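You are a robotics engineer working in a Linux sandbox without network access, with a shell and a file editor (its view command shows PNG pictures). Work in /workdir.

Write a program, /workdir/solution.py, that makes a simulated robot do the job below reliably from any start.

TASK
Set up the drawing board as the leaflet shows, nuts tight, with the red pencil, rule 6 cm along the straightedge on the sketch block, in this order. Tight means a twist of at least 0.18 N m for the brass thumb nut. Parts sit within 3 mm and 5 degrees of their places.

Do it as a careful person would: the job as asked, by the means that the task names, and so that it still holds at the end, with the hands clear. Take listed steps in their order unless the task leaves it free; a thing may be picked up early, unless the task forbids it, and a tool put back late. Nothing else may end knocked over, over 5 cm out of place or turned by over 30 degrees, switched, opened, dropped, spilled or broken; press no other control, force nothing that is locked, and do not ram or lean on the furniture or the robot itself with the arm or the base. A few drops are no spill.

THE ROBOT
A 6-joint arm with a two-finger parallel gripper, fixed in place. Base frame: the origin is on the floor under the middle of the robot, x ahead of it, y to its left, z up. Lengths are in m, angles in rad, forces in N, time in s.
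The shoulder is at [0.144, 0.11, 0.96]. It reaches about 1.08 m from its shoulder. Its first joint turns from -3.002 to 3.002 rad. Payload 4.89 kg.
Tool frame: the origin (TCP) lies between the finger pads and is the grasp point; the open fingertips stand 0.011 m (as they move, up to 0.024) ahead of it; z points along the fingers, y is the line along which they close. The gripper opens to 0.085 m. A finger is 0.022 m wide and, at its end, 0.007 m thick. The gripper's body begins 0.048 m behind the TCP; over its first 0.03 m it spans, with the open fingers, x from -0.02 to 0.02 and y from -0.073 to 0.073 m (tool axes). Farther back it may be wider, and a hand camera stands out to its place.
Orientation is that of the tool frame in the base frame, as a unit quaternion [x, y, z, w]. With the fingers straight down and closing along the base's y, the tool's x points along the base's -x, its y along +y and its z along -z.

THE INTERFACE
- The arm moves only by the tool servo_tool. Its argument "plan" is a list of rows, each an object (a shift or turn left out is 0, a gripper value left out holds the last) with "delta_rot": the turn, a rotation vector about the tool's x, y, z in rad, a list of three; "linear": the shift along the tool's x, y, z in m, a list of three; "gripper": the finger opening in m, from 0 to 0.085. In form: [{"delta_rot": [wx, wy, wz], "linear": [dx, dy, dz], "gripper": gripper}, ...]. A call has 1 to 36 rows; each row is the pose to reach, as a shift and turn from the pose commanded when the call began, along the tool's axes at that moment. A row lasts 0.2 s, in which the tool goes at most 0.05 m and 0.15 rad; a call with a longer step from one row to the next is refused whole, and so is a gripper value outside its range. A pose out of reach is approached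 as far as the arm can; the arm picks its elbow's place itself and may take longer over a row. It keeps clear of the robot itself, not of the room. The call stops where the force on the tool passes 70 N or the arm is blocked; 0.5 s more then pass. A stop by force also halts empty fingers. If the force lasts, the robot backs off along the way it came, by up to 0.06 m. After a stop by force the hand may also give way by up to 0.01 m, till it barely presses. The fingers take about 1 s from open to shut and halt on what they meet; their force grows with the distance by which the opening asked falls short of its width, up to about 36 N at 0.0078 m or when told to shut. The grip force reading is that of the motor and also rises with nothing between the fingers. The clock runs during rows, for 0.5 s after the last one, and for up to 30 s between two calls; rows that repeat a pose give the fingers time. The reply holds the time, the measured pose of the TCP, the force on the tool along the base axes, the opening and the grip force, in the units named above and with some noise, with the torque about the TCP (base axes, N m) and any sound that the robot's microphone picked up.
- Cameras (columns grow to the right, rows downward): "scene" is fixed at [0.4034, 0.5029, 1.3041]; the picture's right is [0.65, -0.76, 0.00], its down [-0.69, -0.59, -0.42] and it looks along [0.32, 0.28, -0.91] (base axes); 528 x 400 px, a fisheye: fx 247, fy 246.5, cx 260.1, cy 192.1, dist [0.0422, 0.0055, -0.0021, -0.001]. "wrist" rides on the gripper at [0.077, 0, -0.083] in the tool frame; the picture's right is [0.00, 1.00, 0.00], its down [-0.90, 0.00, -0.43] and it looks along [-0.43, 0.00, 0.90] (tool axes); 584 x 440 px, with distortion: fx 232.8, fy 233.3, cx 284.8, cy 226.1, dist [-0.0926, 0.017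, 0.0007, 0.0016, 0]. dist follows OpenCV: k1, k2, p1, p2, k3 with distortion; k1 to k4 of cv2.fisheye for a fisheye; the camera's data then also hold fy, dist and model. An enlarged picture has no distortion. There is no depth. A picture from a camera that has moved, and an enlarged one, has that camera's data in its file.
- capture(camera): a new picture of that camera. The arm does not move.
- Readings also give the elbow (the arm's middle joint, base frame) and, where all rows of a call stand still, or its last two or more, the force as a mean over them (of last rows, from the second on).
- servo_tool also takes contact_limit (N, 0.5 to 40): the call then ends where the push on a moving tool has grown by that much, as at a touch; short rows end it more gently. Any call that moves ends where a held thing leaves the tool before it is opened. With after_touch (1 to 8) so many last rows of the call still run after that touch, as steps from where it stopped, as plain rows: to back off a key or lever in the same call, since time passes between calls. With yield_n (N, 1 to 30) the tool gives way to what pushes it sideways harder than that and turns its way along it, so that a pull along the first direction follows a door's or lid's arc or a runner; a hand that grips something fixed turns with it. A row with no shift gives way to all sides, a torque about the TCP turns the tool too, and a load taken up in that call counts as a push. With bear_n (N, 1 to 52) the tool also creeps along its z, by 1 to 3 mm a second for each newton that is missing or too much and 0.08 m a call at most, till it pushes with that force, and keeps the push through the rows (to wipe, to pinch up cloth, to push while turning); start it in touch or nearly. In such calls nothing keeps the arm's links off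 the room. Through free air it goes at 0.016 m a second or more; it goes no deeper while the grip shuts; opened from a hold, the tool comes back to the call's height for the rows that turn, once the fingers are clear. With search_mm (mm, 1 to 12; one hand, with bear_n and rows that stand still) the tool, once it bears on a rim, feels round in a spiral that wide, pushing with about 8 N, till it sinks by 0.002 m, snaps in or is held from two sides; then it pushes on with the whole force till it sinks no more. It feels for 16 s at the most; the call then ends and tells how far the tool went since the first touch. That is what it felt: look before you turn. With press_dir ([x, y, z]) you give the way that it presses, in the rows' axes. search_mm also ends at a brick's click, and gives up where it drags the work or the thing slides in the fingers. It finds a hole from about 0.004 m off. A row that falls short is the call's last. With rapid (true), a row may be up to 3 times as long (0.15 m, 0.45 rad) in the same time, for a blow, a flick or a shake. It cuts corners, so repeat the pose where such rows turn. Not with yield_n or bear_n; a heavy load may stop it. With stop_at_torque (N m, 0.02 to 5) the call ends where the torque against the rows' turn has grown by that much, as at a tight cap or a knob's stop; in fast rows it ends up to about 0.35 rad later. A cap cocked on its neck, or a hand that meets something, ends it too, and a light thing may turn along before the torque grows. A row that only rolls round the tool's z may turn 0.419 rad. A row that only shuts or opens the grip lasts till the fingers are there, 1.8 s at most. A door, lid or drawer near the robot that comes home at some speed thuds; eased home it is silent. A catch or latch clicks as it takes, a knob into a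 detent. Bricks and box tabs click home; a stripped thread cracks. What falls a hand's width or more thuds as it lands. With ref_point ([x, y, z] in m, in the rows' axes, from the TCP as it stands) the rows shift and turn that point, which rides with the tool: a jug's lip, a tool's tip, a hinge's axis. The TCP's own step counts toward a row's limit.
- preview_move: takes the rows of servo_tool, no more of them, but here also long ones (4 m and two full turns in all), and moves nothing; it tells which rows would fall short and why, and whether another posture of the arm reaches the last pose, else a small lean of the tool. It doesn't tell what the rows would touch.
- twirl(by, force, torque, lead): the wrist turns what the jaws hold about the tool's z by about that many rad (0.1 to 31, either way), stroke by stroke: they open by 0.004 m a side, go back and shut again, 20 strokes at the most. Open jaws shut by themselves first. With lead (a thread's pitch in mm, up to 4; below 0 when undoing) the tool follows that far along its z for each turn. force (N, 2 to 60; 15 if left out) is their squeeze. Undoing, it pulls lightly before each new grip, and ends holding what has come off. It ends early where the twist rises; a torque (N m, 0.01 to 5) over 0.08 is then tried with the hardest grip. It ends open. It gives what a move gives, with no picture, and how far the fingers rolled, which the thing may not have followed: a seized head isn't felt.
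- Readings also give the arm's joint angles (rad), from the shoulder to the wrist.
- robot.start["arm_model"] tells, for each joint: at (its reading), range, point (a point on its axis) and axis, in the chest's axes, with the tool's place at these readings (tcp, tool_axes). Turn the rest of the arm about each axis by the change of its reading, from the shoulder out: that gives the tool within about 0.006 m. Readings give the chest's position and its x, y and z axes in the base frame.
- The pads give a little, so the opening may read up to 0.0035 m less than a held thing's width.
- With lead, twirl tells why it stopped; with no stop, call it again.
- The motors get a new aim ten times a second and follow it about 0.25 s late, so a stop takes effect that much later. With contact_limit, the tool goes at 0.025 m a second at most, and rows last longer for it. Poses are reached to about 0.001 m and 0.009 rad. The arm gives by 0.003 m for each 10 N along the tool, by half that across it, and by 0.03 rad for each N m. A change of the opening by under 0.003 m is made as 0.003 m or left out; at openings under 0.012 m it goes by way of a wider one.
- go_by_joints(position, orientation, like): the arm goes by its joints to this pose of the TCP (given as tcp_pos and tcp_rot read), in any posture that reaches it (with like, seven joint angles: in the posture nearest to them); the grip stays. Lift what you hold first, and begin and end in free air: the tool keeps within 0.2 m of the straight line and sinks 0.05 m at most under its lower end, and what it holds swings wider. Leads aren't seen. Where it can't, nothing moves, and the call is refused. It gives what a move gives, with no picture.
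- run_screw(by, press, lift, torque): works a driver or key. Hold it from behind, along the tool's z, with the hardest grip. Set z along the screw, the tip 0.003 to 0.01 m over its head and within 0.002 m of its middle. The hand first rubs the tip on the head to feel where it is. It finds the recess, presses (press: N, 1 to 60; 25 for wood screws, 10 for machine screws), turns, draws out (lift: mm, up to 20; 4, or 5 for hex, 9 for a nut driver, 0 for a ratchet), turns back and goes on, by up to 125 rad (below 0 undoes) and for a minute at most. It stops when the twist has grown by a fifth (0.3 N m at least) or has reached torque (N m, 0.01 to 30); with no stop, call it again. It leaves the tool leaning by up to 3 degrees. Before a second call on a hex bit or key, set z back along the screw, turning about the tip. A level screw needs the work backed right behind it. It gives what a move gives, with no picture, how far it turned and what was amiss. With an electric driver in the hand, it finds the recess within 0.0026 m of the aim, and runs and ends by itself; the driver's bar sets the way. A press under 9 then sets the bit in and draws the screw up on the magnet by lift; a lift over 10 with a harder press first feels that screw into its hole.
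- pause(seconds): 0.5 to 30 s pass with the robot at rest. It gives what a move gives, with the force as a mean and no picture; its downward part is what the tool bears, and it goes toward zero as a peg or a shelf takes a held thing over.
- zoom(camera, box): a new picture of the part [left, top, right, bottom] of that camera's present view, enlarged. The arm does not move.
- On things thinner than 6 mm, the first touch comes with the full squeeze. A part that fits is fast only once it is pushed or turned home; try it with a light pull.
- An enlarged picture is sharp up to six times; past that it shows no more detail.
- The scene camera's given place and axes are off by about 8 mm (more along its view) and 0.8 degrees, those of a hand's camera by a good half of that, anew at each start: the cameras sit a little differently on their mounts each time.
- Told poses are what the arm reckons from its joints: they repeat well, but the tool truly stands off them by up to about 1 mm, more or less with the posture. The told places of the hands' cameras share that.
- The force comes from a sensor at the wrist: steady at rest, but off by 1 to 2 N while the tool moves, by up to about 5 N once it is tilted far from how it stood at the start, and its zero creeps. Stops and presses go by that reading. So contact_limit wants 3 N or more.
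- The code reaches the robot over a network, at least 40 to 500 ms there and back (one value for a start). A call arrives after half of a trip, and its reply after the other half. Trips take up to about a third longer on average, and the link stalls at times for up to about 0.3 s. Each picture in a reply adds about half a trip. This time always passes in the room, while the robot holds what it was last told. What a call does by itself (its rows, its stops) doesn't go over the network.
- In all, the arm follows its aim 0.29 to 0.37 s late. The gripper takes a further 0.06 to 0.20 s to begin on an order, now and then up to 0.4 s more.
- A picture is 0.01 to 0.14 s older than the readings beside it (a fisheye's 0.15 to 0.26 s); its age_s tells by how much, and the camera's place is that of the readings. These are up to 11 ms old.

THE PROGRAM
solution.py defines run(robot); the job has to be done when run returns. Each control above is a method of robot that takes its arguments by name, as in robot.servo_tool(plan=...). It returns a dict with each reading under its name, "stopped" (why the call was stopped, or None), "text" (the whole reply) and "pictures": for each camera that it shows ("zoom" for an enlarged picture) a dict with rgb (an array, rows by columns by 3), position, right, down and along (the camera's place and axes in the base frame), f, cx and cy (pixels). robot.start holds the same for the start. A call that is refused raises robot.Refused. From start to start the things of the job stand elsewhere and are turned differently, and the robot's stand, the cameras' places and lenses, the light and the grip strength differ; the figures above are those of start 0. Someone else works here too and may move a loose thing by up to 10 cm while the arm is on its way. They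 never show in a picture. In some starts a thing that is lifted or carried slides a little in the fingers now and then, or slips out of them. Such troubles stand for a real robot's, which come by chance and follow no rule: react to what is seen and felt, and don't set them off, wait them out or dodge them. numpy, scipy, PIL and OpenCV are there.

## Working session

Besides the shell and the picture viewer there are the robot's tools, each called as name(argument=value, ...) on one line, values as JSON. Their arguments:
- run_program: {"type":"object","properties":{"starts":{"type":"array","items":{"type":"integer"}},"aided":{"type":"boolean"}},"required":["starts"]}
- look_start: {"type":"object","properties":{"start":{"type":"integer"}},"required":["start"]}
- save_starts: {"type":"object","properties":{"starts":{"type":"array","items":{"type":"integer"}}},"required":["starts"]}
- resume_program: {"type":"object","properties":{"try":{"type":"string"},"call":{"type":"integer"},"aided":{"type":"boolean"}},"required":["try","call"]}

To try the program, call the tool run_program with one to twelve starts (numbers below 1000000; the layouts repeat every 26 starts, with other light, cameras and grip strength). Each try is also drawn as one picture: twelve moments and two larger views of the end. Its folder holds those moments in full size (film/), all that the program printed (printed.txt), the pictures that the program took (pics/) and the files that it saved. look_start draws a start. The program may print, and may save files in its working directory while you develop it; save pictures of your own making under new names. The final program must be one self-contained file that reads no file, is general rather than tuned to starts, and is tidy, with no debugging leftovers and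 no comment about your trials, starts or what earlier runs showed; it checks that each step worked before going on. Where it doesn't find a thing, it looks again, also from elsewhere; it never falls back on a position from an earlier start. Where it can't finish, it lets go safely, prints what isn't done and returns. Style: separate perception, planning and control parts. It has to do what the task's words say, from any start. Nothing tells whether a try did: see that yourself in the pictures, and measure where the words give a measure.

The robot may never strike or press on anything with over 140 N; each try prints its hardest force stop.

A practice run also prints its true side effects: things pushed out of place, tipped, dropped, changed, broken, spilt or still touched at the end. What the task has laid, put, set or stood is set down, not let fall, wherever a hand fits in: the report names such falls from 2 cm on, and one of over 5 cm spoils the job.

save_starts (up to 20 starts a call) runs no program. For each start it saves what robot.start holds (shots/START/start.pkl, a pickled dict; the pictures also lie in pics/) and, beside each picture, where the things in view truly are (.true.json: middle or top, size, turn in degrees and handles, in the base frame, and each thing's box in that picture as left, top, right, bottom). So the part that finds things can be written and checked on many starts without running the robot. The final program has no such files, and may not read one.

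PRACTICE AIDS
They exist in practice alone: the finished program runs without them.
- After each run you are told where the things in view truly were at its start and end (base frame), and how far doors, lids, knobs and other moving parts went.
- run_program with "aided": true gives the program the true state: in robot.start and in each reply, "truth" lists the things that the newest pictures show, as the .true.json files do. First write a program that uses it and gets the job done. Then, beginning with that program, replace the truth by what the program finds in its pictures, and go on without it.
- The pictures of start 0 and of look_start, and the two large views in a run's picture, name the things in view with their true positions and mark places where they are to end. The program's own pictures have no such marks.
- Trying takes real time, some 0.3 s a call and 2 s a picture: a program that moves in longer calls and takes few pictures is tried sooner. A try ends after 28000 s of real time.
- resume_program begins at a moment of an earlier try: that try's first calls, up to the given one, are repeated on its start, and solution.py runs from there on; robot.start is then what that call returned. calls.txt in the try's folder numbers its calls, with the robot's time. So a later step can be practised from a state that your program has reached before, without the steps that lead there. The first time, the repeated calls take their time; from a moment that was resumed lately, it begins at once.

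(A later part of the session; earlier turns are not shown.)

View /workdir/tmp/v2.png

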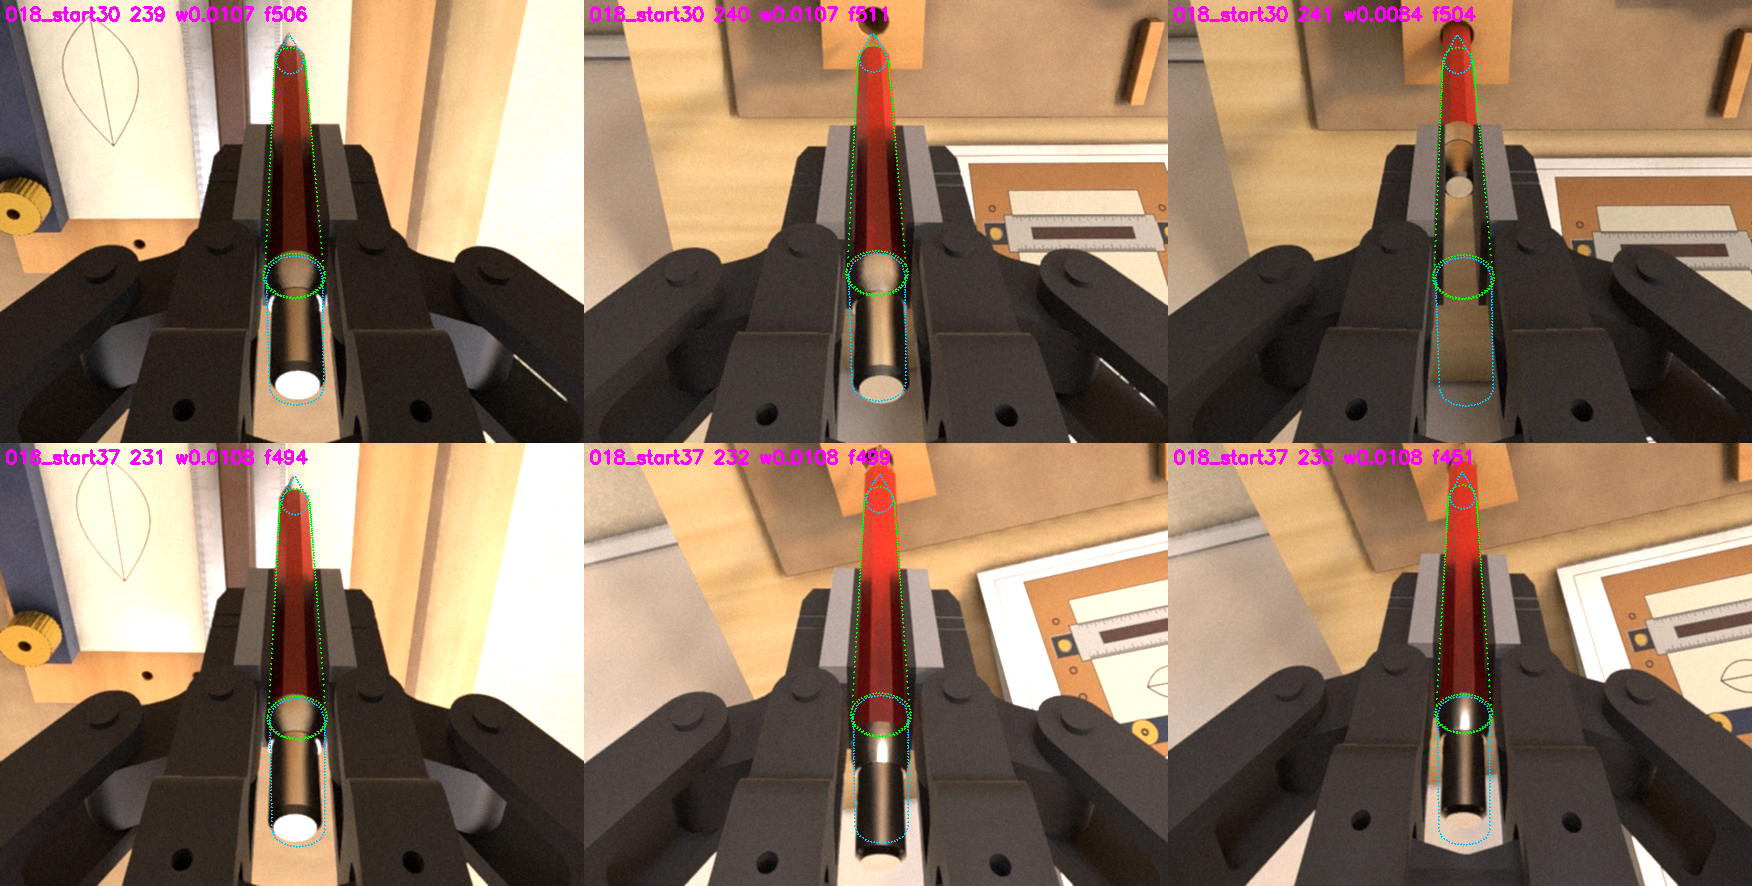

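View /workdir/tmp/v.png

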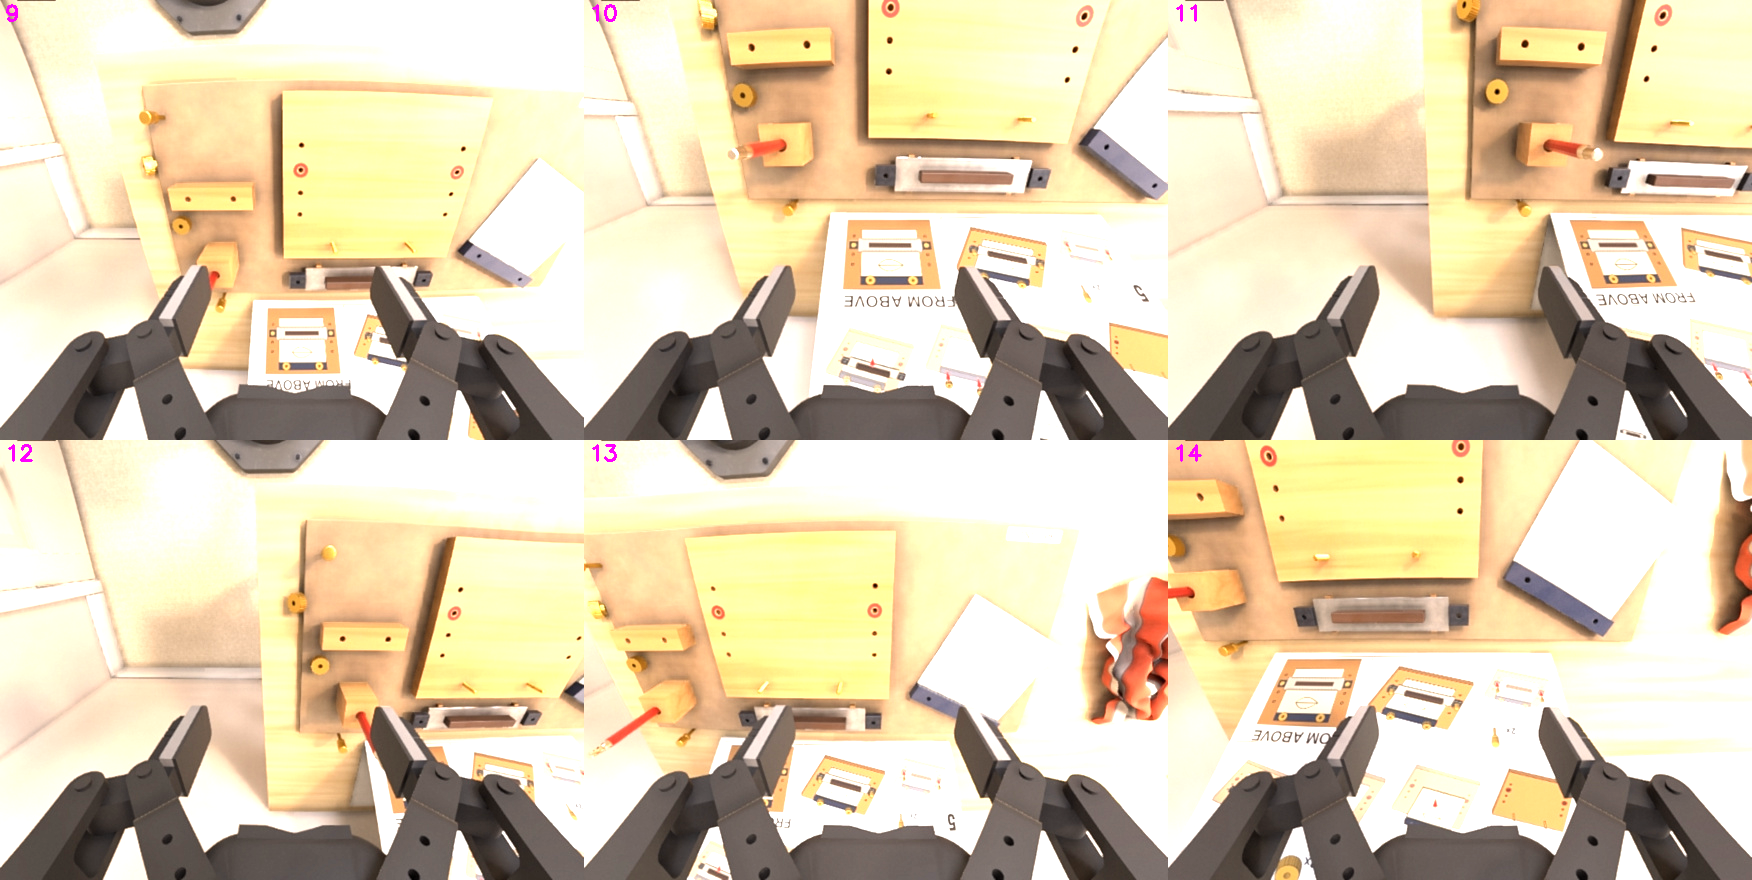

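```bash
cd /workdir && ls && wc -l src/*.py && cat src/a_head.py src/b_kit.py
```

```text
ana.py
ana1.py
ana2.py
ana3.py
build.py
devlib.py
e1.py
e2.py
e3.py
e4.py
e5.py
e6.py
ed.py
exp.py
lg.sh
mont.py
off.py
pics
runs
shots
showlog.py
solution.py
src
st.py
start0
stats.py
t1.py
t10.py
t11.py
t12.py
t13.py
t14.py
t15.py
t16.py
t17.py
t18.py
t19.py
t2.py
t20.py
t21.py
t21b.py
t22.py
t23.py
t24.py
t25.py
t26.py
t27.py
t28.py
t29.py
t3.py
t30.py
t31.py
t32.py
t4.py
t5.py
t6.py
t7.py
t8.py
t9.py
tmp
vw.py
  111 src/a_head.py
  215 src/b_kit.py
  554 src/c_see.py
  350 src/d_plan.py
  145 src/e_control.py
  466 src/f_job.py
  102 src/z_dev.py
 1943 total
"""Sets up the drawing board as its leaflet shows and rules a line on the sketch block.

The parts of this file: geometry, perception (pictures to poses), planning (poses to
grasps and paths), control (moves and touches) and the job itself.
Lengths are in m, angles in rad, forces in N. A pose is a 4 x 4 matrix in the base frame.
"""
import collections
import functools
import itertools

import cv2
import numpy as np
from scipy.linalg import block_diag
from scipy.optimize import least_squares
from scipy.spatial import ConvexHull
from scipy.spatial.transform import Rotation

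# ======================================================================================
# Geometry
# ======================================================================================

EX, EY, UP = np.eye(3)
FINGERS_DOWN = np.diag([-1.0, 1.0, -1.0])


class Trouble(Exception):
    """A step did not go as planned."""


class Blocked(Trouble):
    """A thing is not to be found or got at, which another try seldom changes."""


class Impasse(Exception):
    """The job cannot go on."""


def unit(v):
    v = np.asarray(v, float)
    return v / np.maximum(np.linalg.norm(v, axis=-1, keepdims=True), 1e-12)


def rot(vector):
    return Rotation.from_rotvec(np.array(vector, float)).as_matrix()


def rotvec(matrix):
    return Rotation.from_matrix(np.array(matrix)).as_rotvec()


def wrap(angle):
    return (angle + np.pi) % (2 * np.pi) - np.pi


def angle_between(a, b):
    return float(np.arccos(np.clip(unit(a) @ unit(b), -1, 1)))


def swing(a, b):
    """The smallest turn that takes direction a to direction b."""
    axis = np.cross(a, b)
    if np.linalg.norm(axis) < 1e-9:
        axis = np.cross(a, EX if abs(unit(a)[0]) < 0.9 else EY)
    return rot(unit(axis) * angle_between(a, b))


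def pose(position=(0, 0, 0), turn=None):
    T = np.eye(4)
    T[:3, 3] = position
    if turn is not None:
        T[:3, :3] = turn
    return T


def level_pose(position, yaw):
    return pose(position, rot(UP * yaw))


def inverse(T):
    return pose(-T[:3, :3].T @ T[:3, 3], T[:3, :3].T)


def apply(T, points):
    return np.asarray(points, float) @ T[:3, :3].T + T[:3, 3]


def shifted(T, by):
    return pose(T[:3, 3] + by, T[:3, :3])


def heading(T):
    return float(np.arctan2(T[1, 0], T[0, 0]))


def lean(T):
    """The angle between a thing's own z and the vertical."""
    return angle_between(T[:3, 2], UP)


def tool_turn(yaw, tilt=(0, 0, 0)):
    """Fingers down, turned by yaw about the vertical, then tilted by a level rotation vector."""
    return rot(tilt) @ rot(UP * yaw) @ FINGERS_DOWN


def tool_yaw(tool):
    turn = tool[:3, :3] @ FINGERS_DOWN
    return np.arctan2(turn[1, 0] - turn[0, 1], turn[0, 0] + turn[1, 1])


def tool_tilt(tool):
    return rotvec(swing(-UP, tool[:3, 2]))


# ======================================================================================
# Shapes of the kit and of the hand
# ======================================================================================

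def box(x, y, z):
    return np.array(list(itertools.product(x, y, z)), float)


def plus_minus(half, middle=0.0):
    return middle - half, middle + half


def turned(*profile, at=(0, 0), sides=32):
    """Corners of a round body, from pairs of height and radius."""
    angles = np.arange(sides) * 2 * np.pi / sides
    return np.array([(at[0] + r * np.cos(a), at[1] + r * np.sin(a), z) for z, r in profile for a in angles])


class Piece:
    """A convex body of one colour, or a flat mark that faces up (1) or down (-1)."""

    def __init__(self, corners, colour=None, facing=0):
        self.corners, self.colour, self.facing = corners, colour, facing
        self.low, self.high = corners.min(0), corners.max(0)

    def planes(self):
        return np.unique(ConvexHull(self.corners).equations.round(6), axis=0)

    def distance(self, points):
        """How far points lie outside; never too much, and below zero within."""
        return (points @ self.planes[:, :3].T + self.planes[:, 3]).max(-1)

    def hides(self, points, eye):
        """Whether the body stands between each point and an eye."""
        start = points @ self.planes[:, :3].T + self.planes[:, 3] + 0.0003
        slope = (eye - points) @ self.planes[:, :3].T + 1e-12
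        crossing = -start / slope
        return np.where(slope < 0, crossing, 0).max(1).clip(0) < np.where(slope > 0, crossing, 1).min(1)

    def skin(self, spacing):
        """Points all over the surface."""
        points = []
        for a, b, c in self.corners[ConvexHull(self.corners).simplices]:
            n = int(max(np.linalg.norm(e) for e in (a - b, b - c, c - a)) / spacing) + 1
            i, j = np.array([(i, j) for i in range(n + 1) for j in range(n + 1 - i)]).T / n
            points.append(a + np.outer(i, b - a) + np.outer(j, c - a))
        points = np.vstack([self.corners] + points)
        _, first = np.unique((points / spacing).round(), axis=0, return_index=True)
        return points[np.union1d(first, np.arange(len(self.corners)))]


class Shape:
    """A kind of thing. The first piece is the one by which it is found.

    A round thing has its axis along z; a flat one is long in y and gripped across x.
    width: what the fingers read on it; face: where the pads can bear, as a box in its middle
    plane; holds: pairs of a point to grip at and how far the fingertips pass it.
    """

    def __init__(self, name, pieces, count=1, is_round=False, width=None, face=None, holds=()):
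        self.name, self.pieces, self.count, self.is_round = name, pieces, count, is_round
        self.width, self.holds = width, holds
        self.solids = [piece for piece in pieces if not piece.facing]
        self.corners = np.vstack([piece.corners for piece in pieces])
        self.middle, self.height = (pieces[0].low + pieces[0].high) / 2, self.corners[:, 2].max()
        self.size = np.ptp(self.corners, axis=0).max()
        if face is not None:
            self.face = box([0], *(np.arange(low, high + 1e-6, 0.001) for low, high in face))

    def skin(self):
        return np.vstack([piece.skin(0.008) for piece in self.solids])


class Thing:
    """A shape at a pose; fitted once it is seen to sit at its place on the board."""

    def __init__(self, shape, at):
        self.shape, self.at, self.fitted = shape, at, False

    @property
    def middle(self):
        return apply(self.at, self.shape.middle)

    @property
    def corners(self):
        return apply(self.at, self.shape.corners)

    @property
    def skin(self):
        return apply(self.at, self.shape.skin)

    def width(self, tool=np.eye(4)):
        """What the fingers read on the thing, with the tool at this pose."""
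        end_to_end = self.shape.is_round and abs(tool[:3, 1] @ self.at[:3, 2]) > 0.7
        return self.shape.height if end_to_end else self.shape.width

    def moved(self, by):
        return Thing(self.shape, by @ self.at)

    def overturned(self):
        return Thing(self.shape, self.at @ pose(self.shape.middle, rot(EX * np.pi)) @ pose(-self.shape.middle))

    def distance(self, points, within=0.03):
        """How near the nearest of these points comes, up to a bound."""
        local = self.at[:3, :3].T @ points.T - self.at[:3, :3].T @ self.at[:3, 3:]
        low, high = local.min(1), local.max(1)
        for piece in self.shape.solids:
            start, end = piece.low - within, piece.high + within
            if (low < end).all() and (high > start).all():
                near = local[:, ((local > start[:, None]) & (local < end[:, None])).all(0)]
                within = piece.distance(near.T).min(initial=within)
        return within


def mark(radius, height, colour, at=(0, 0), facing=1):
    return Piece(turned((height, radius), at=at), colour, facing)


LUG_OFFSET, RING_RADIUS = 0.103, 0.0093
STUD_X, STUD_OFFSET, STUD_HEIGHT = 0.105, 0.055, 0.027
BOARD_HEIGHT, MAT_HEIGHT, PAPER_HEIGHT, SPINE_HEIGHT, LUG_HEIGHT = 0.020, 0.009, 0.005, 0.016, 0.010
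PLATE_HALF_WIDTH, PIN_LENGTH, HOLDER_HEIGHT, HOLDER_BOTTOM = 0.021, 0.0245, 0.055, (0.1, 0, 0.004)
SIDES = (1, -1)

BOARD = Shape('drawing board', [
    Piece(box((-0.09, 0.13), plus_minus(0.125), (-BOARD_HEIGHT, 0))),
    *(mark(RING_RADIUS, 0, 'red', (0, s * LUG_OFFSET)) for s in SIDES),
    *(mark(0.0037, 0, 'dark', (x, s * LUG_OFFSET)) for x in (-0.03, 0.03, 0.06) for s in SIDES),
    *(Piece(turned((0, 0.0029), (STUD_HEIGHT - 0.001, 0.0029), (STUD_HEIGHT, 0.002), at=(STUD_X, s * STUD_OFFSET),
                   sides=16), 'brass') for s in SIDES)])

BLOCK = Shape('sketch block', [
    Piece(box(plus_minus(0.012), plus_minus(0.08), (0, SPINE_HEIGHT)), 'blue'),
    Piece(box((-0.158, -0.012), plus_minus(0.08), (0, PAPER_HEIGHT)), 'white')],
    width=0.024, face=(plus_minus(0.08), (0.006, SPINE_HEIGHT)),
    holds=[((0, y, 0.012), bite) for y in (0, 0.03, -0.03, 0.06, -0.06) for bite in (0.0045, 0, -0.005)])

STRAIGHTEDGE = Shape('straightedge', [
    Piece(box(plus_minus(0.007), plus_minus(0.06), (0.003, 0.02)), 'warm'),
    Piece(box(plus_minus(PLATE_HALF_WIDTH), plus_minus(0.09), (0, 0.003)), 'grey'),
    *(Piece(box(plus_minus(0.013), plus_minus(0.013, s * LUG_OFFSET), (0, LUG_HEIGHT)), 'grey') for s in SIDES),
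    *(mark(0.0036, LUG_HEIGHT, 'dark', (0, s * LUG_OFFSET)) for s in SIDES)],
    width=0.014, face=(plus_minus(0.06), (0.004, 0.02)),
    holds=[((0, y, 0.012), bite) for y in (0, 0.03, -0.03) for bite in (0.006, 0.001, -0.004)])

NUT = Shape('thumb nut', [
    Piece(turned((0.0035, 0.0127), (0.015, 0.0127)), 'brass'),
    Piece(turned((0, 0.008), (0.0035, 0.008)), 'brass'),
    mark(0.0033, 0.015, 'any'), mark(0.0126, 0.015, 'any'),
    mark(0.0042, 0, 'any', facing=-1), mark(0.0126, 0.0035, 'any', facing=-1)],
    count=2, is_round=True, width=0.026, face=((0, 0), (0.004, 0.015)),
    holds=[((0, 0, 0.009), bite) for bite in (0.005, 0.008, 0.002)])

PEG = Shape('peg', [
    Piece(turned((PIN_LENGTH, 0.0068), (0.0436, 0.0072), (0.0447, 0.0065)), 'brass'),
    Piece(turned((0.0007, 0.0028), (PIN_LENGTH, 0.0028), sides=16), 'brass')],
    count=2, is_round=True, width=0.015, face=((0, 0), (0.031, 0.043)),
    holds=[((0, 0, z), bite) for z in (0.037, 0.033) for bite in (0.008, 0.003, -0.002)])

PENCIL = Shape('red pencil', [
    Piece(turned((0.025, 0.0055), (0.124, 0.0055), sides=12), 'red'),
    Piece(turned((0, 0.0005), (0.025, 0.005), sides=12)),
    Piece(turned((0.124, 0.0052), (0.131, 0.0046), (0.145, 0.004), sides=12)),
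    mark(0.0057, 0.124, 'not red')],
    is_round=True, width=0.011, face=((0, 0), (0.026, 0.123)),
    holds=[((0, 0, z), bite) for z, bite in ((0.102, 0.019), (0.11, 0.019), (0.085, 0.008), (0.085, 0.003),
                                             (0.085, -0.002), (0.055, 0.003), (0.118, 0.003), (0.031, 0.003))])

MAT = Piece(box((-0.14, 0.18), (-0.08, 0.58), (-MAT_HEIGHT, 0)))

KIT = Shape('kit board', [
    Piece(box(plus_minus(0.015), plus_minus(0.055), (0, 0.028)), 'beech'),
    Piece(box(plus_minus(0.022, HOLDER_BOTTOM[0]), plus_minus(0.022), (0, HOLDER_HEIGHT)), 'beech'),
    MAT,
    *(Piece(box(plus_minus(0.027, 0.142), plus_minus(0.006, 0.22 + s * 0.072), (0, 0.008))) for s in SIDES)])

TABLE = Shape('table with the leaflet', [
    Piece(box((-0.6, 0.6), (-0.6, 1.2), (-0.05, -MAT_HEIGHT))),
    Piece(np.vstack([box((0.195, 0.4), (0.005, 0.54), [-MAT_HEIGHT]), box((0.39, 0.4), (0.005, 0.54), [0.26])]))])


def fingertip(opening):
    """How far the fingertips stand ahead of the TCP."""
    return np.sqrt(0.0567 ** 2 - (opening / 2 - 0.0055) ** 2) - 0.0325


def finger_pieces(opening):
    tip, gap = fingertip(opening), opening / 2
    pieces = []
    for s in SIDES:
        def slab(half, inner, outer, z):
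            return box(plus_minus(half), (s * inner, s * outer), [z])
        knuckle = slab(0.019, gap + 0.003, gap + 0.033, tip - 0.048)
        pieces += [Piece(np.vstack([slab(0.011, gap, gap + 0.008, tip), slab(0.011, gap, gap + 0.014, tip - 0.02),
                                    slab(0.011, gap, gap + 0.014, tip - 0.038)])),
                   Piece(np.vstack([slab(0.019, gap + 0.005, gap + 0.022, tip - 0.032), knuckle])),
                   Piece(np.vstack([knuckle, slab(0.019, 0.005, 0.07, -0.06), slab(0.019, 0.005, 0.07, -0.078)]))]
    return pieces


HAND_BODY = [Piece(box(plus_minus(0.02), plus_minus(0.04), (-0.08, -0.048))),
             Piece(turned((-0.066, 0.03), (-0.09, 0.04), (-0.15, 0.042), (-0.29, 0.06), sides=12)),
             Piece(box((-0.057, 0), plus_minus(0.02), (-0.12, -0.073))),
             Piece(box((0.03, 0.103), plus_minus(0.03), (-0.125, -0.074)))]


@functools.cache
def hand_skin(opening):
    """Points all over the hand, in the tool frame."""
    fingers = [piece.skin(0.004 if k % 3 == 0 else 0.008) for k, piece in enumerate(finger_pieces(opening))]
    return np.vstack(fingers + [piece.skin(0.012) for piece in HAND_BODY])
```

```bash
cd /workdir && cat src/c_see.py
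```

```text
# ======================================================================================
# Perception
# ======================================================================================

BEECH = np.exp([0.28, 0, -0.42])
COLOURS = {
    'brass': lambda r, g, b: 2 * g - r - b - 0.40,
    'red': lambda r, g, b: np.minimum(r - g - 0.45, r + b - 2 * g - 0.15),
    'not red': lambda r, g, b: -COLOURS['red'](r, g, b),
    'blue': lambda r, g, b: b - r - 0.15,
    'grey': lambda r, g, b: b - r + 0.22,
    'warm': lambda r, g, b: r - b - 0.30,
    'white': lambda r, g, b: np.minimum(b - r + 0.2, g - np.percentile(g, 95) + 0.6),
    'beech': lambda r, g, b: r - b - 0.57,
}


class Eye:
    """How the wrist camera differs from what is told of it: its seat and its colour cast."""

    def __init__(self):
        self.seat = np.eye(4)
        self.gains = np.ones(3)


class View:
    """One picture of the wrist camera, with the hand as it stood."""

    def __init__(self, picture, eye, tool, opening):
        self.rgb, self.eye, self.tool, self.opening = picture['rgb'], eye, tool, opening
        left, _, right = np.linalg.svd(np.array([picture[k] for k in ('right', 'down', 'along')]).T)
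        self.told = pose(picture['position'], left @ right)
        self.focal = np.array([picture['f'], picture.get('fy', picture['f'])])
        self.middle = np.array([picture['cx'], picture['cy']]) - 0.5
        self.distortion = np.array(picture.get('dist', np.zeros(5)), float)
        self.size = np.array(self.rgb.shape[1::-1])
        self.shades = {}

    @property
    def pose(self):
        return self.told @ self.eye.seat

    def flat(self, points):
        """Points of the room on the plane one unit ahead of the camera."""
        q = apply(inverse(self.pose), points)
        return q[..., :2] / np.maximum(q[..., 2:], 0.005)

    def bend(self, flat):
        k1, k2, p1, p2, k3 = self.distortion
        flat = flat / np.maximum(1, np.linalg.norm(flat, axis=-1, keepdims=True) / 3)
        x, y = flat[..., 0], flat[..., 1]
        r2 = x * x + y * y
        scale = 1 + r2 * (k1 + r2 * (k2 + r2 * k3))
        bent = np.stack([x * scale + 2 * p1 * x * y + p2 * (r2 + 2 * x * x),
                         y * scale + 2 * p2 * x * y + p1 * (r2 + 2 * y * y)], -1)
        return bent * self.focal + self.middle

    def unbend(self, pixels):
        flat = (np.asarray(pixels, float) - self.middle) / self.focal
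        for _ in range(12 if self.distortion.any() else 0):
            flat = flat + (pixels - self.bend(flat)) / self.focal
        return flat

    def project(self, points):
        return self.bend(self.flat(points))

    def rays(self, flat):
        return unit(np.concatenate([flat, np.ones_like(flat[..., :1])], -1)) @ self.pose[:3, :3].T

    def on_level(self, flat, height):
        rays, origin = self.rays(flat), self.pose[:3, 3]
        return origin + rays * (height - origin[2]) / np.minimum(rays[..., 2:], -0.05)

    def frames(self, pixels, border=0):
        return np.all((pixels >= border) & (pixels <= self.size - 1 - border), axis=-1)

    def smooth(self):
        return cv2.GaussianBlur(self.rgb.astype(np.float32), (0, 0), 1.0)

    def shade(self, colour):
        """A map that is above zero where the picture has this colour."""
        key = colour, tuple(self.eye.gains)
        if key not in self.shades:
            r, g, b = np.moveaxis(np.log((self.smooth + 3) * self.eye.gains.astype(np.float32)), -1, 0)
            self.shades[key] = COLOURS[colour](r, g, b).astype(np.float32)
        return self.shades[key]

    def fingers(self):
        """The pixels that the hand covers."""
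        covered = np.zeros(self.rgb.shape[:2], np.uint8)
        for piece in finger_pieces(self.opening):
            flat = self.flat(apply(self.tool, piece.corners))
            loop = flat[cv2.convexHull(flat.astype(np.float32), returnPoints=False)[:, 0]]
            loop = np.linspace(loop, np.roll(loop, -1, 0), 8, endpoint=False, axis=1).reshape(-1, 2)
            cv2.fillPoly(covered, [self.bend(loop).round().astype(np.int32)], 1)
        return covered > 0

    def shows(self, pixels):
        """Whether these pixels are in the picture and free of the hand."""
        u, v = np.clip(pixels.round().astype(int), 0, self.size - 1).T
        return self.frames(pixels, 3) & ~self.fingers[v, u]


def read_at(image, pixels):
    return cv2.remap(image, pixels.astype(np.float32), None, cv2.INTER_LINEAR, borderMode=cv2.BORDER_REPLICATE)


def outlines(mask, least=8):
    found, _ = cv2.findContours(mask.astype(np.uint8), cv2.RETR_EXTERNAL, cv2.CHAIN_APPROX_NONE)
    return [c[:, 0].astype(float) for c in found if len(c) >= least]


def fit_circle(points):
    """The middle, radius and scatter of a circle through points on a level."""
    mean = points[:, :2].mean(0)
    p = points[:, :2] - mean
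    s = np.linalg.lstsq(np.c_[2 * p, np.ones(len(p))], (p ** 2).sum(1), rcond=None)[0]
    radii = np.linalg.norm(p - s[:2], axis=1)
    return mean + s[:2], radii.mean(), radii.std()


def ring_outlines(view):
    """Outlines of the round red marks on wood."""
    wood = view.shade('warm') > 0
    rings = []
    for outline in outlines(view.shade('red') > 0, 12):
        flat = view.unbend(outline)
        _, radius, scatter = fit_circle(view.on_level(flat, view.pose[2, 3] - 1))
        around = 1.6 * outline - 0.6 * outline.mean(0)
        if scatter < 0.16 * radius and view.frames(outline, 2).all():
            if read_at(wood.astype(np.float32), around[None]).mean() > 0.7:
                rings.append(flat)
    return rings


def ring_pair(view):
    """The outlines of the board's two red rings and the height that their spacing implies."""
    best, least = None, 0.35
    for pair in itertools.combinations(ring_outlines(view), 2):
        (a, size_a, _), (b, size_b, _) = (fit_circle(view.on_level(o, view.pose[2, 3] - 1)) for o in pair)
        drop = 2 * LUG_OFFSET / np.linalg.norm(a - b)
        misfit = max(abs(size * drop / RING_RADIUS - 1) for size in (size_a, size_b))
        if misfit < least:
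            best, least = (pair, view.pose[2, 3] - drop), misfit
    return best


def calibrate(eye, views):
    """Finds the camera's seat from views of the rings. Gives the rings' middles and the misfit."""
    pairs = [(view, ring_pair(view)) for view in views]
    pairs = [(view, *found) for view, found in pairs if found]
    if len(pairs) < 4:
        raise Trouble('the red rings are in too few pictures')

    def middles(view, pair, height):
        return np.array([fit_circle(view.on_level(o, height))[0] for o in pair])

    first = middles(*pairs[0])
    pairs = [(view, pair if (middles(view, pair, h)[0] - first.mean(0)) @ (first[0] - first[1]) > 0
              else pair[::-1], h) for view, pair, h in pairs]

    def misfit(x):
        eye.seat = pose(x[:3], rot(x[3:6]))
        along = LUG_OFFSET * np.array([np.cos(x[9]), np.sin(x[9])])
        errors = [middles(view, pair, x[8]) - [x[6:8] + along, x[6:8] - along] for view, pair, _ in pairs]
        return np.r_[np.ravel(errors) / 0.0002, x[:3] / 0.005, x[3:6] / 0.015]

    across = first[0] - first[1]
    guess = np.r_[np.zeros(6), first.mean(0), pairs[0][2], np.arctan2(across[1], across[0])]
    x = least_squares(misfit, guess, x_scale=0.001, loss='soft_l1', f_scale=2).x
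    scatter = 0.0002 * np.sqrt(np.mean(misfit(x)[:-6] ** 2))
    return level_pose(x[6:9], x[9] - np.pi / 2), scatter


def balance(eye, views, board):
    """Takes the colour cast from the bare middle of the board."""
    spots = apply(board, box(np.linspace(-0.06, 0.06, 8), np.linspace(-0.07, 0.07, 8), [0]))
    colour = np.median(np.vstack([read_at(view.smooth, view.project(spots)[None])[0] for view in views]), 0) + 3
    eye.gains = BEECH * colour[1] / colour


def silhouette(view, pieces, at, spacing=5):
    """Points on the outline that pieces of one colour would have, and its normals in the picture."""
    loops = []
    for piece in pieces:
        corners = apply(at, piece.corners)
        flat = view.flat(corners)
        order = cv2.convexHull(flat.astype(np.float32), returnPoints=False)[:, 0]
        edges = np.roll(flat[order], -1, 0) - flat[order]
        loops.append((corners[order], flat[order], edges, unit(edges[:, ::-1] * (1, -1))))
    points, normals = [], []
    for k, (corners, _, edges, outward) in enumerate(loops):
        ends = np.r_[0, np.cumsum(np.linalg.norm(edges, axis=1) + 1e-9)]
        count = int(np.clip(ends[-1] * view.focal[0] / spacing, 12, 160))
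        index = np.interp((np.arange(count) + 0.5) * ends[-1] / count, ends, np.arange(len(ends)))
        edge, part = index.astype(int), (index % 1)[:, None]
        on_loop = corners[edge] * (1 - part) + corners[(edge + 1) % len(corners)] * part
        beyond = view.flat(on_loop) + outward[edge] / view.focal[0]
        free = np.ones(count, bool)
        for _, flat, _, other in () if pieces[k].facing else loops[:k] + loops[k + 1:]:
            free &= (beyond @ other.T - (flat * other).sum(1)).max(1) > 0
        points.append(on_loop[free])
        normals.append(outward[edge][free])
    return np.vstack(points), np.vstack(normals)


def edge_offsets(view, colour, pixels, normals, reach):
    """How many pixels along each normal the colour ends; not a number where it does not.

    'dark' is darker than what lies beyond, and 'any' is any colour but that beyond.
    """
    steps = np.linspace(-1, 1, 25) * reach[:, None]
    line = pixels[:, None] + steps[..., None] * normals[:, None]
    if colour in COLOURS:
        shade = read_at(view.shade(colour), line)
    else:
        logs = np.log(read_at(view.smooth, line) + 5)
        shade = -logs[..., 1] if colour == 'dark' else np.linalg.norm(logs - logs[:, -1:], axis=2)
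        low, high = shade.min(1, keepdims=True), shade.max(1, keepdims=True)
        shade = shade - np.maximum((low + high) / 2, low + 0.2)
    inner, outer = shade[:, :-1], shade[:, 1:]
    crossings = steps[:, :-1] + np.diff(steps) * inner / np.maximum(inner - outer, 1e-6)
    crossings[(inner <= 0) | (outer > 0)] = 1e4
    offsets = crossings[np.arange(len(pixels)), np.abs(crossings).argmin(1)]
    found = offsets < 1e3
    steps = np.where(found, offsets, 0)[:, None] + np.arange(-3.5, 4)
    profile = read_at(view.smooth, pixels[:, None] + steps[..., None] * normals[:, None])
    slope = (np.diff(profile, axis=1) ** 2).sum(2) + 1e-3
    return np.where(found, offsets + slope @ np.arange(-3, 4) / slope.sum(1), np.nan)


def hidden(points, eye, things):
    """Whether any of the things stands between each point and an eye."""
    covered = np.zeros(len(points), bool)
    for thing in things:
        local, seat = apply(inverse(thing.at), points), apply(inverse(thing.at), eye)
        low, high = np.minimum(local.min(0), seat), np.maximum(local.max(0), seat)
        for piece in thing.shape.solids:
            if np.all(piece.low < high) and np.all(piece.high > low):
                covered |= piece.hides(local, seat)
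    return covered


def outline_gaps(views, thing, reach, others):
    """For points of a thing's outlines: place, outward direction, gap to the edge seen, size of a pixel."""
    rows = [np.zeros((0, 8))]
    for view, colour in itertools.product(views, dict.fromkeys(p.colour for p in thing.shape.pieces if p.colour)):
        eye = view.pose[:3, 3]
        slant = unit(eye - thing.middle) @ thing.at[:3, 2]
        pieces = [p for p in thing.shape.pieces if p.colour == colour and (not p.facing or p.facing * slant > 0.3)]
        sharp = np.linalg.norm(eye - thing.middle) < 0.0004 * view.focal[0]
        if not pieces or colour == 'any' and not sharp:
            continue
        points, normals = silhouette(view, pieces, thing.at)
        shown = view.shows(view.project(points))
        if shown.any():
            shown &= ~hidden(points, eye, [thing, *others])
        if not shown.any():
            continue
        points, normals = points[shown], normals[shown]
        flat = view.flat(points)
        pixels = view.bend(flat)
        outward = unit(np.c_[normals, -(normals * flat).sum(1)] @ view.pose[:3, :3].T)
        pixel = 1e-4 / np.maximum(((view.project(points + 1e-4 * outward) - pixels) * normals).sum(1), 1e-3)
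        wide, narrow = (np.maximum(span / pixel, 3) for span in (reach, min(reach, 0.003)))
        offsets = edge_offsets(view, colour, pixels, normals, wide if colour in COLOURS else narrow)
        if reach < 0.003 and (thing.shape in (STRAIGHTEDGE, PENCIL) or sharp and thing.shape.is_round):
            offsets = np.where(np.isnan(offsets), edge_offsets(view, 'any', pixels, normals, narrow), offsets)
        rows.append(np.c_[points, outward, offsets * pixel, pixel])
    rows = np.vstack(rows)
    return rows[:, :3], rows[:, 3:6], rows[:, 6], rows[:, 7]


def support(views, thing, others=()):
    """The share of a thing's outlines that lies on edges of its colours."""
    _, _, gaps, pixel = outline_gaps(views, thing, 0.001, others)
    return float(np.nansum(np.exp(-0.5 * (gaps / (0.0004 + 0.7 * pixel)) ** 2)) / max(len(gaps), 15))


def fit(views, guess, others=(), reach=0.006, shift=0.02, turn=0.5, axes=np.eye(3)):
    """Moves a thing till its outlines lie on the edges seen. Gives it and its support.

    shift and turn tell how far the guess may be off, along and about the given axes.
    """
    thing = Thing(guess.shape, guess.at)
    doubt = np.r_[np.broadcast_to(shift, 3), np.broadcast_to(turn, 3), 0.0003]
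    prior = block_diag(axes.T, axes.T, 1) / doubt[:, None]
    for stage in np.repeat(np.geomspace(reach, 0.001, 4), 2):
        points, outward, gaps, pixel = outline_gaps(views, thing, stage, others)
        seen = np.isfinite(gaps)
        if seen.sum() < 6:
            return thing, 0.0
        points, outward, gaps, pixel = points[seen], outward[seen], gaps[seen], pixel[seen]
        middle = thing.middle
        slopes = np.c_[outward, np.cross(points - middle, outward), np.ones(len(gaps))]
        gone = np.r_[middle - guess.middle, rotvec(thing.at[:3, :3] @ guess.at[:3, :3].T), 0]
        step = np.zeros(7)
        for _ in range(3):
            outlying = np.hypot(1, (gaps - slopes @ step) / (0.3 * stage + 0.3 * pixel))
            weights = 1 / (0.0008 + pixel) / outlying ** 1.5
            step = np.linalg.lstsq(np.vstack([slopes * weights[:, None], prior]),
                                   np.r_[gaps * weights, -prior @ gone], rcond=None)[0]
        thing.at = pose(middle + step[:3], rot(step[3:6])) @ shifted(thing.at, -middle)
    return thing, support(views, thing, others)


def patches(view, colour, height, length, width):
    """The middle and the two ends, as rays, of each patch of a colour that is about so long and wide."""
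    mask = (view.shade(colour) > 0) & ~view.fingers
    mask = cv2.morphologyEx(mask.astype(np.uint8), cv2.MORPH_OPEN, np.ones((3, 3), np.uint8))
    count, labels, stats, _ = cv2.connectedComponentsWithStats(mask, connectivity=4)
    found = []
    for k in np.flatnonzero((stats[:count, 4] > 15) & (stats[:count, 4] < 0.1 * mask.size)):
        spots = view.on_level(view.unbend(np.argwhere(labels == k)[:, ::-1]), height)
        spread, directions = np.linalg.eigh(np.cov(spots[:, :2].T))
        across, along = np.sqrt(12 * np.maximum(spread, 0))
        if length[0] < along < length[1] and width[0] < across < width[1]:
            found.append((spots.mean(0), np.r_[directions[:, 1], 0]))
    return found


def sightings(views, colour, heights, length, width, slack):
    """Places where two views agree on such a patch, the best agreed first, each with the way it lies."""
    seen = [[(view.pose[:3, 3], unit(spot - view.pose[:3, 3]), way)
             for spot, way in patches(view, colour, heights[0] + 0.02, length, width)] for view in views]
    found = []
    for one, other in itertools.combinations(seen, 2):
        for (a, ray_a, way), (b, ray_b, _) in itertools.product(one, other):
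            if angle_between(ray_a, ray_b) > 0.2:
                s, t = np.linalg.lstsq(np.c_[ray_a, -ray_b], b - a, rcond=None)[0]
                near_a, near_b = a + s * ray_a, b + t * ray_b
                if np.linalg.norm(near_a - near_b) < slack and heights[0] < near_a[2] < heights[1]:
                    found.append(((near_a + near_b) / 2, way))
    groups = []
    while found:
        spots = np.array([spot for spot, _ in found])
        near = np.linalg.norm(spots[:, None] - spots, axis=2) < 2 * slack
        best = near.sum(1).argmax()
        groups.append((np.median(spots[near[best]], 0), found[best][1]))
        found = [f for f, taken in zip(found, near[best]) if not taken]
    return groups


def attitudes(shape, way):
    """The turns in which a thing may be found, the likeliest first."""
    if not shape.is_round:
        return [rot(UP * (np.arctan2(way[1], way[0]) + s * np.pi / 2)) for s in SIDES]
    if shape is PENCIL:
        return [np.eye(3), swing(UP, way), swing(UP, -way)]
    around = [rot(UP * a) @ way for a in np.arange(6) * np.pi / 3]
    tilts = (0.7, 1.5, 2.4) if shape is NUT else (1.45,)
    return [np.eye(3), rot(EX * np.pi)] + [rot(np.cross(UP, side) * tilt) for tilt in tilts for side in around]


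def identify(views, shapes, spot, way, others, enough):
    """The thing of one of these shapes that best explains what is seen at a spot, and its support."""
    best = None, 0.0
    for rank, turns in enumerate(itertools.zip_longest(*(attitudes(shape, way) for shape in shapes))):
        for shape, turn in zip(shapes, turns):
            for slide in () if turn is None else (0, 0.0125) if shape is PENCIL else (0,):
                guess = Thing(shape, pose(spot - turn @ (shape.middle + UP * slide), turn))
                thing, share = fit(views, guess, others, 0.006 if shape in (NUT, PEG) else 0.014,
                                   turn=0.5 if shape.is_round else (0.001, 0.001, 0.3) if shape is KIT else 0.2)
                upside_down = lean(thing.at) > 2
                if share > best[1] + (0.08 if upside_down else 0.02 if rank else 0) and not (
                        upside_down and shape is PENCIL):
                    best = thing, share
        if best[1] > enough and best[0].shape.is_round:
            break
    return best


def showing(views, point, others=(), most=4):
    """The views that have a free sight of a point, the nearest first."""
    point = np.array([point])
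    free = [v for v in views if v.shows(v.project(point))[0] and not hidden(point, v.pose[:3, 3], others)[0]]
    return sorted(free, key=lambda v: np.linalg.norm(point - v.pose[:3, 3]) / v.focal[0])[:most]


def lead_darkness(views, pencil, others):
    """How much darker than its surroundings the spot is where a pencil's lead would be; middling if it is hidden."""
    axis, lead, found = pencil.at[:3, 2], apply(pencil.at, (0, 0, 0.0015)), []
    for view in showing(views, lead, others):
        side = unit(np.cross(axis, view.pose[:3, 3] - lead))
        spots = lead + np.linspace(-0.002, 0.002, 9)[:, None, None] * axis + np.outer(np.linspace(-0.003, 0.003, 25), side)
        light = cv2.blur(np.log(read_at(view.smooth, view.project(spots)).mean(2) + 5), (1, 3))
        found.append((np.minimum(light[:, :-14], light[:, 14:]) - light[:, 7:-7]).max())
    return np.percentile(found, 25) if found else 0.2


SURE = 0.52
SIGNS = [((KIT,), (0.08, 0.16), (0.02, 0.07), 0.012),
         ((BLOCK,), (0.08, 0.2), (0.012, 0.05), 0.015),
         ((STRAIGHTEDGE,), (0.07, 0.16), (0.007, 0.035), 0.012),
         ((PENCIL,), (0.03, 0.2), (0.005, 0.025), 0.008),
         ((NUT, PEG), (0.009, 0.065), (0.007, 0.04), 0.005)]


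class Scene:
    """Where the things are believed to be."""

    def __init__(self, board):
        self.things = [Thing(BOARD, board)]

    def all(self, *shapes):
        return [thing for thing in self.things if thing.shape in shapes]

    def loose(self, *shapes):
        return [thing for thing in self.all(*shapes) if not thing.fitted]

    def one(self, shape):
        if not self.all(shape):
            raise Blocked(f'the {shape.name} is not to be seen')
        return self.all(shape)[0]

    def without(self, *things):
        return [thing for thing in self.things if thing not in things]

    @property
    def board(self):
        return self.things[0].at

    @property
    def holder(self):
        """The pose of a pencil that stands in its holder."""
        return self.one(KIT).at @ pose(HOLDER_BOTTOM)

    @property
    def table_height(self):
        return self.board[2, 3] - BOARD_HEIGHT - MAT_HEIGHT

    def move_board(self, to):
        by = to @ inverse(self.board)
        for thing in self.things:
            if thing.fitted or thing.shape is BOARD:
                thing.at = by @ thing.at

    def track_board(self, views, held=()):
        """Follows small shifts of the board. Tells whether the views show it there."""
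        board, share = fit(views, self.things[0], [*self.things[1:], *held], 0.004,
                           (0.002, 0.002, 0.0001), (0.0002, 0.0002, 0.01))
        if share > 0.35:
            self.move_board(level_pose(board.at[:3, 3], heading(board.at)))
        return share > 0.35

    def measure(self, thing, close, wide):
        """Brings a thing's pose up to date from close-ups; drops it if they do not show it."""
        others, small = self.without(thing), thing.shape in (NUT, PEG)

        def refit(guess, reach=0.005):
            return fit(close if small else close + wide, guess, others, reach, 0.8 * reach, 0.2)

        def merit(result):
            lowest = min(result[0].corners, key=lambda corner: corner[2])
            return result[1] - 30 * max(0, self.floor_under(lowest + 0.005 * UP, thing) - lowest[2] - 0.001)

        best, share = refit(thing)
        if small and (share < 0.7 or lean(best.at) > 0.17):
            other, rival = identify(close, [thing.shape], thing.middle, EX, others, 0.9)
            best, share = (other, rival) if rival > share + 0.02 else (best, share)
        if share < 0.62 and not thing.shape.is_round:
            slid = [refit(thing.moved(pose(thing.at[:3, 1] * by)), 0.01) for by in (-0.01, 0, 0.01)]
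            best, share = max((best, share), *slid, key=lambda result: result[1])
        if thing.shape is NUT:
            best, share = max((best, share), refit(best.overturned()), key=merit)
        if thing.shape is PENCIL:
            best = max(best, best.overturned(), key=lambda pencil: lead_darkness(close, pencil, others))
        if share < 0.42:
            self.things = others
            raise Trouble(f'the {thing.shape.name} is not where it was')
        thing.at = best.at
        self.settle(thing)
        return share

    def settle(self, thing):
        """Corrects a pose by what a thing rests on: the holder's bottom, or a level floor."""
        at = thing.at
        if thing.shape is PENCIL:
            bottom = self.holder[:3, 3]
            if lean(at) < 0.1 and np.linalg.norm(at[:2, 3] - bottom[:2]) < 0.01:
                thing.at = shifted(at, at[:3, 2] * (bottom[2] - at[2, 3]))
        elif lean(at) < {NUT: 0.17, STRAIGHTEDGE: 0.065}.get(thing.shape, 0.04):
            turn = rot(UP * heading(at))
            foot = thing.middle - turn @ thing.shape.middle
            floor = self.floor_under(foot + 0.003 * UP, thing)
            thing.at = pose(np.r_[foot[:2], floor if abs(floor - foot[2]) < 0.002 else foot[2]], turn)

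    def floor_under(self, point, thing=None):
        """The height of what lies under a point."""
        column = np.array([(point[0], point[1], z) for z in np.arange(self.table_height, point[2], 0.00025)])
        top = self.table_height
        for other in self.without(thing) if len(column) else ():
            for piece in other.shape.solids:
                inside = piece.distance(apply(inverse(other.at), column)) <= 0
                top = max([top, *column[inside, 2]])
        return top

    def update(self, views, kinds):
        """Brings the things of these kinds up to date. Gives the spots that want a closer look."""
        doubts = []
        for shapes, length, width, slack in (sign for sign in SIGNS if set(sign[0]) & set(kinds)):
            before = self.loose(*shapes)
            self.things = self.without(*before)
            unseen = [old for old in before if not self.confirm(views, old)]
            heights = self.table_height - 0.003, self.table_height + 0.12
            for spot, way in sightings(views, shapes[0].pieces[0].colour, heights, length, width, slack):
                missing = [shape for shape in shapes if len(self.all(shape)) < shape.count]
                if missing and all(np.linalg.norm(spot - known.middle) > 0.016 for known in self.all(*shapes)):
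                    thing, share = identify(showing(views, spot), missing, spot, way, self.things, 0.62)
                    if not self.admit(thing, share) and share > 0.2:
                        doubts.append((share, spot, shapes))
            for old in unseen:
                if len(showing(views, old.middle, self.things)) < 2 and len(self.all(old.shape)) < old.shape.count:
                    self.things.append(old)
        return [(spot, shapes) for _, spot, shapes in sorted(doubts, key=lambda d: -d[0])]

    def lacks(self, shapes):
        return any(len(self.all(shape)) < shape.count for shape in shapes)

    def confirm(self, views, old):
        """Keeps a thing if the views show it where it was."""
        near = showing(views, old.middle)
        thing, share = fit(near, old, self.things, 0.004, 0.003, 0.01 if old.shape is KIT else 0.1)
        if len(near) < 2 or share < 0.4:
            return False
        if np.linalg.norm(thing.corners - old.corners, axis=1).max() > 0.004:
            old.at = thing.at
        self.things.append(old)
        return True

    def admit(self, thing, share):
        """Adds a thing that is well seen, lies above the table and is not one already known."""
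        if share < SURE or not -0.006 < thing.corners[:, 2].min() - self.table_height < 0.07:
            return False
        if thing.shape in (NUT, PEG) and any(other.distance(thing.skin) < -0.002 for other in self.all(NUT, PEG)):
            return False
        self.things.append(thing)
        return True


def line_length(view, edge):
    """The length of the longest unbroken stroke on the paper beside an edge, which runs along y."""
    along, across = np.arange(-0.055, 0.055, 0.00025), np.arange(-0.0045, -0.0004, 0.0002)
    spots = apply(edge, box(across, along, [0])).reshape(len(across), len(along), 3)
    light = np.log(read_at(view.smooth, view.project(spots))[..., 1] + 3)
    light -= np.median(light[:4], axis=0)
    darker = (np.median(light[:, np.abs(along) > 0.042], axis=1, keepdims=True) - light).max(0)
    marked = darker > max(0.08, 0.4 * np.percentile(darker, 70))
    marked = cv2.morphologyEx(marked[None].astype(np.uint8), cv2.MORPH_CLOSE, np.ones((1, 3), np.uint8))[0]
    return 0.00025 * max(len(list(run)) * bool(on) for on, run in itertools.groupby(marked))
```

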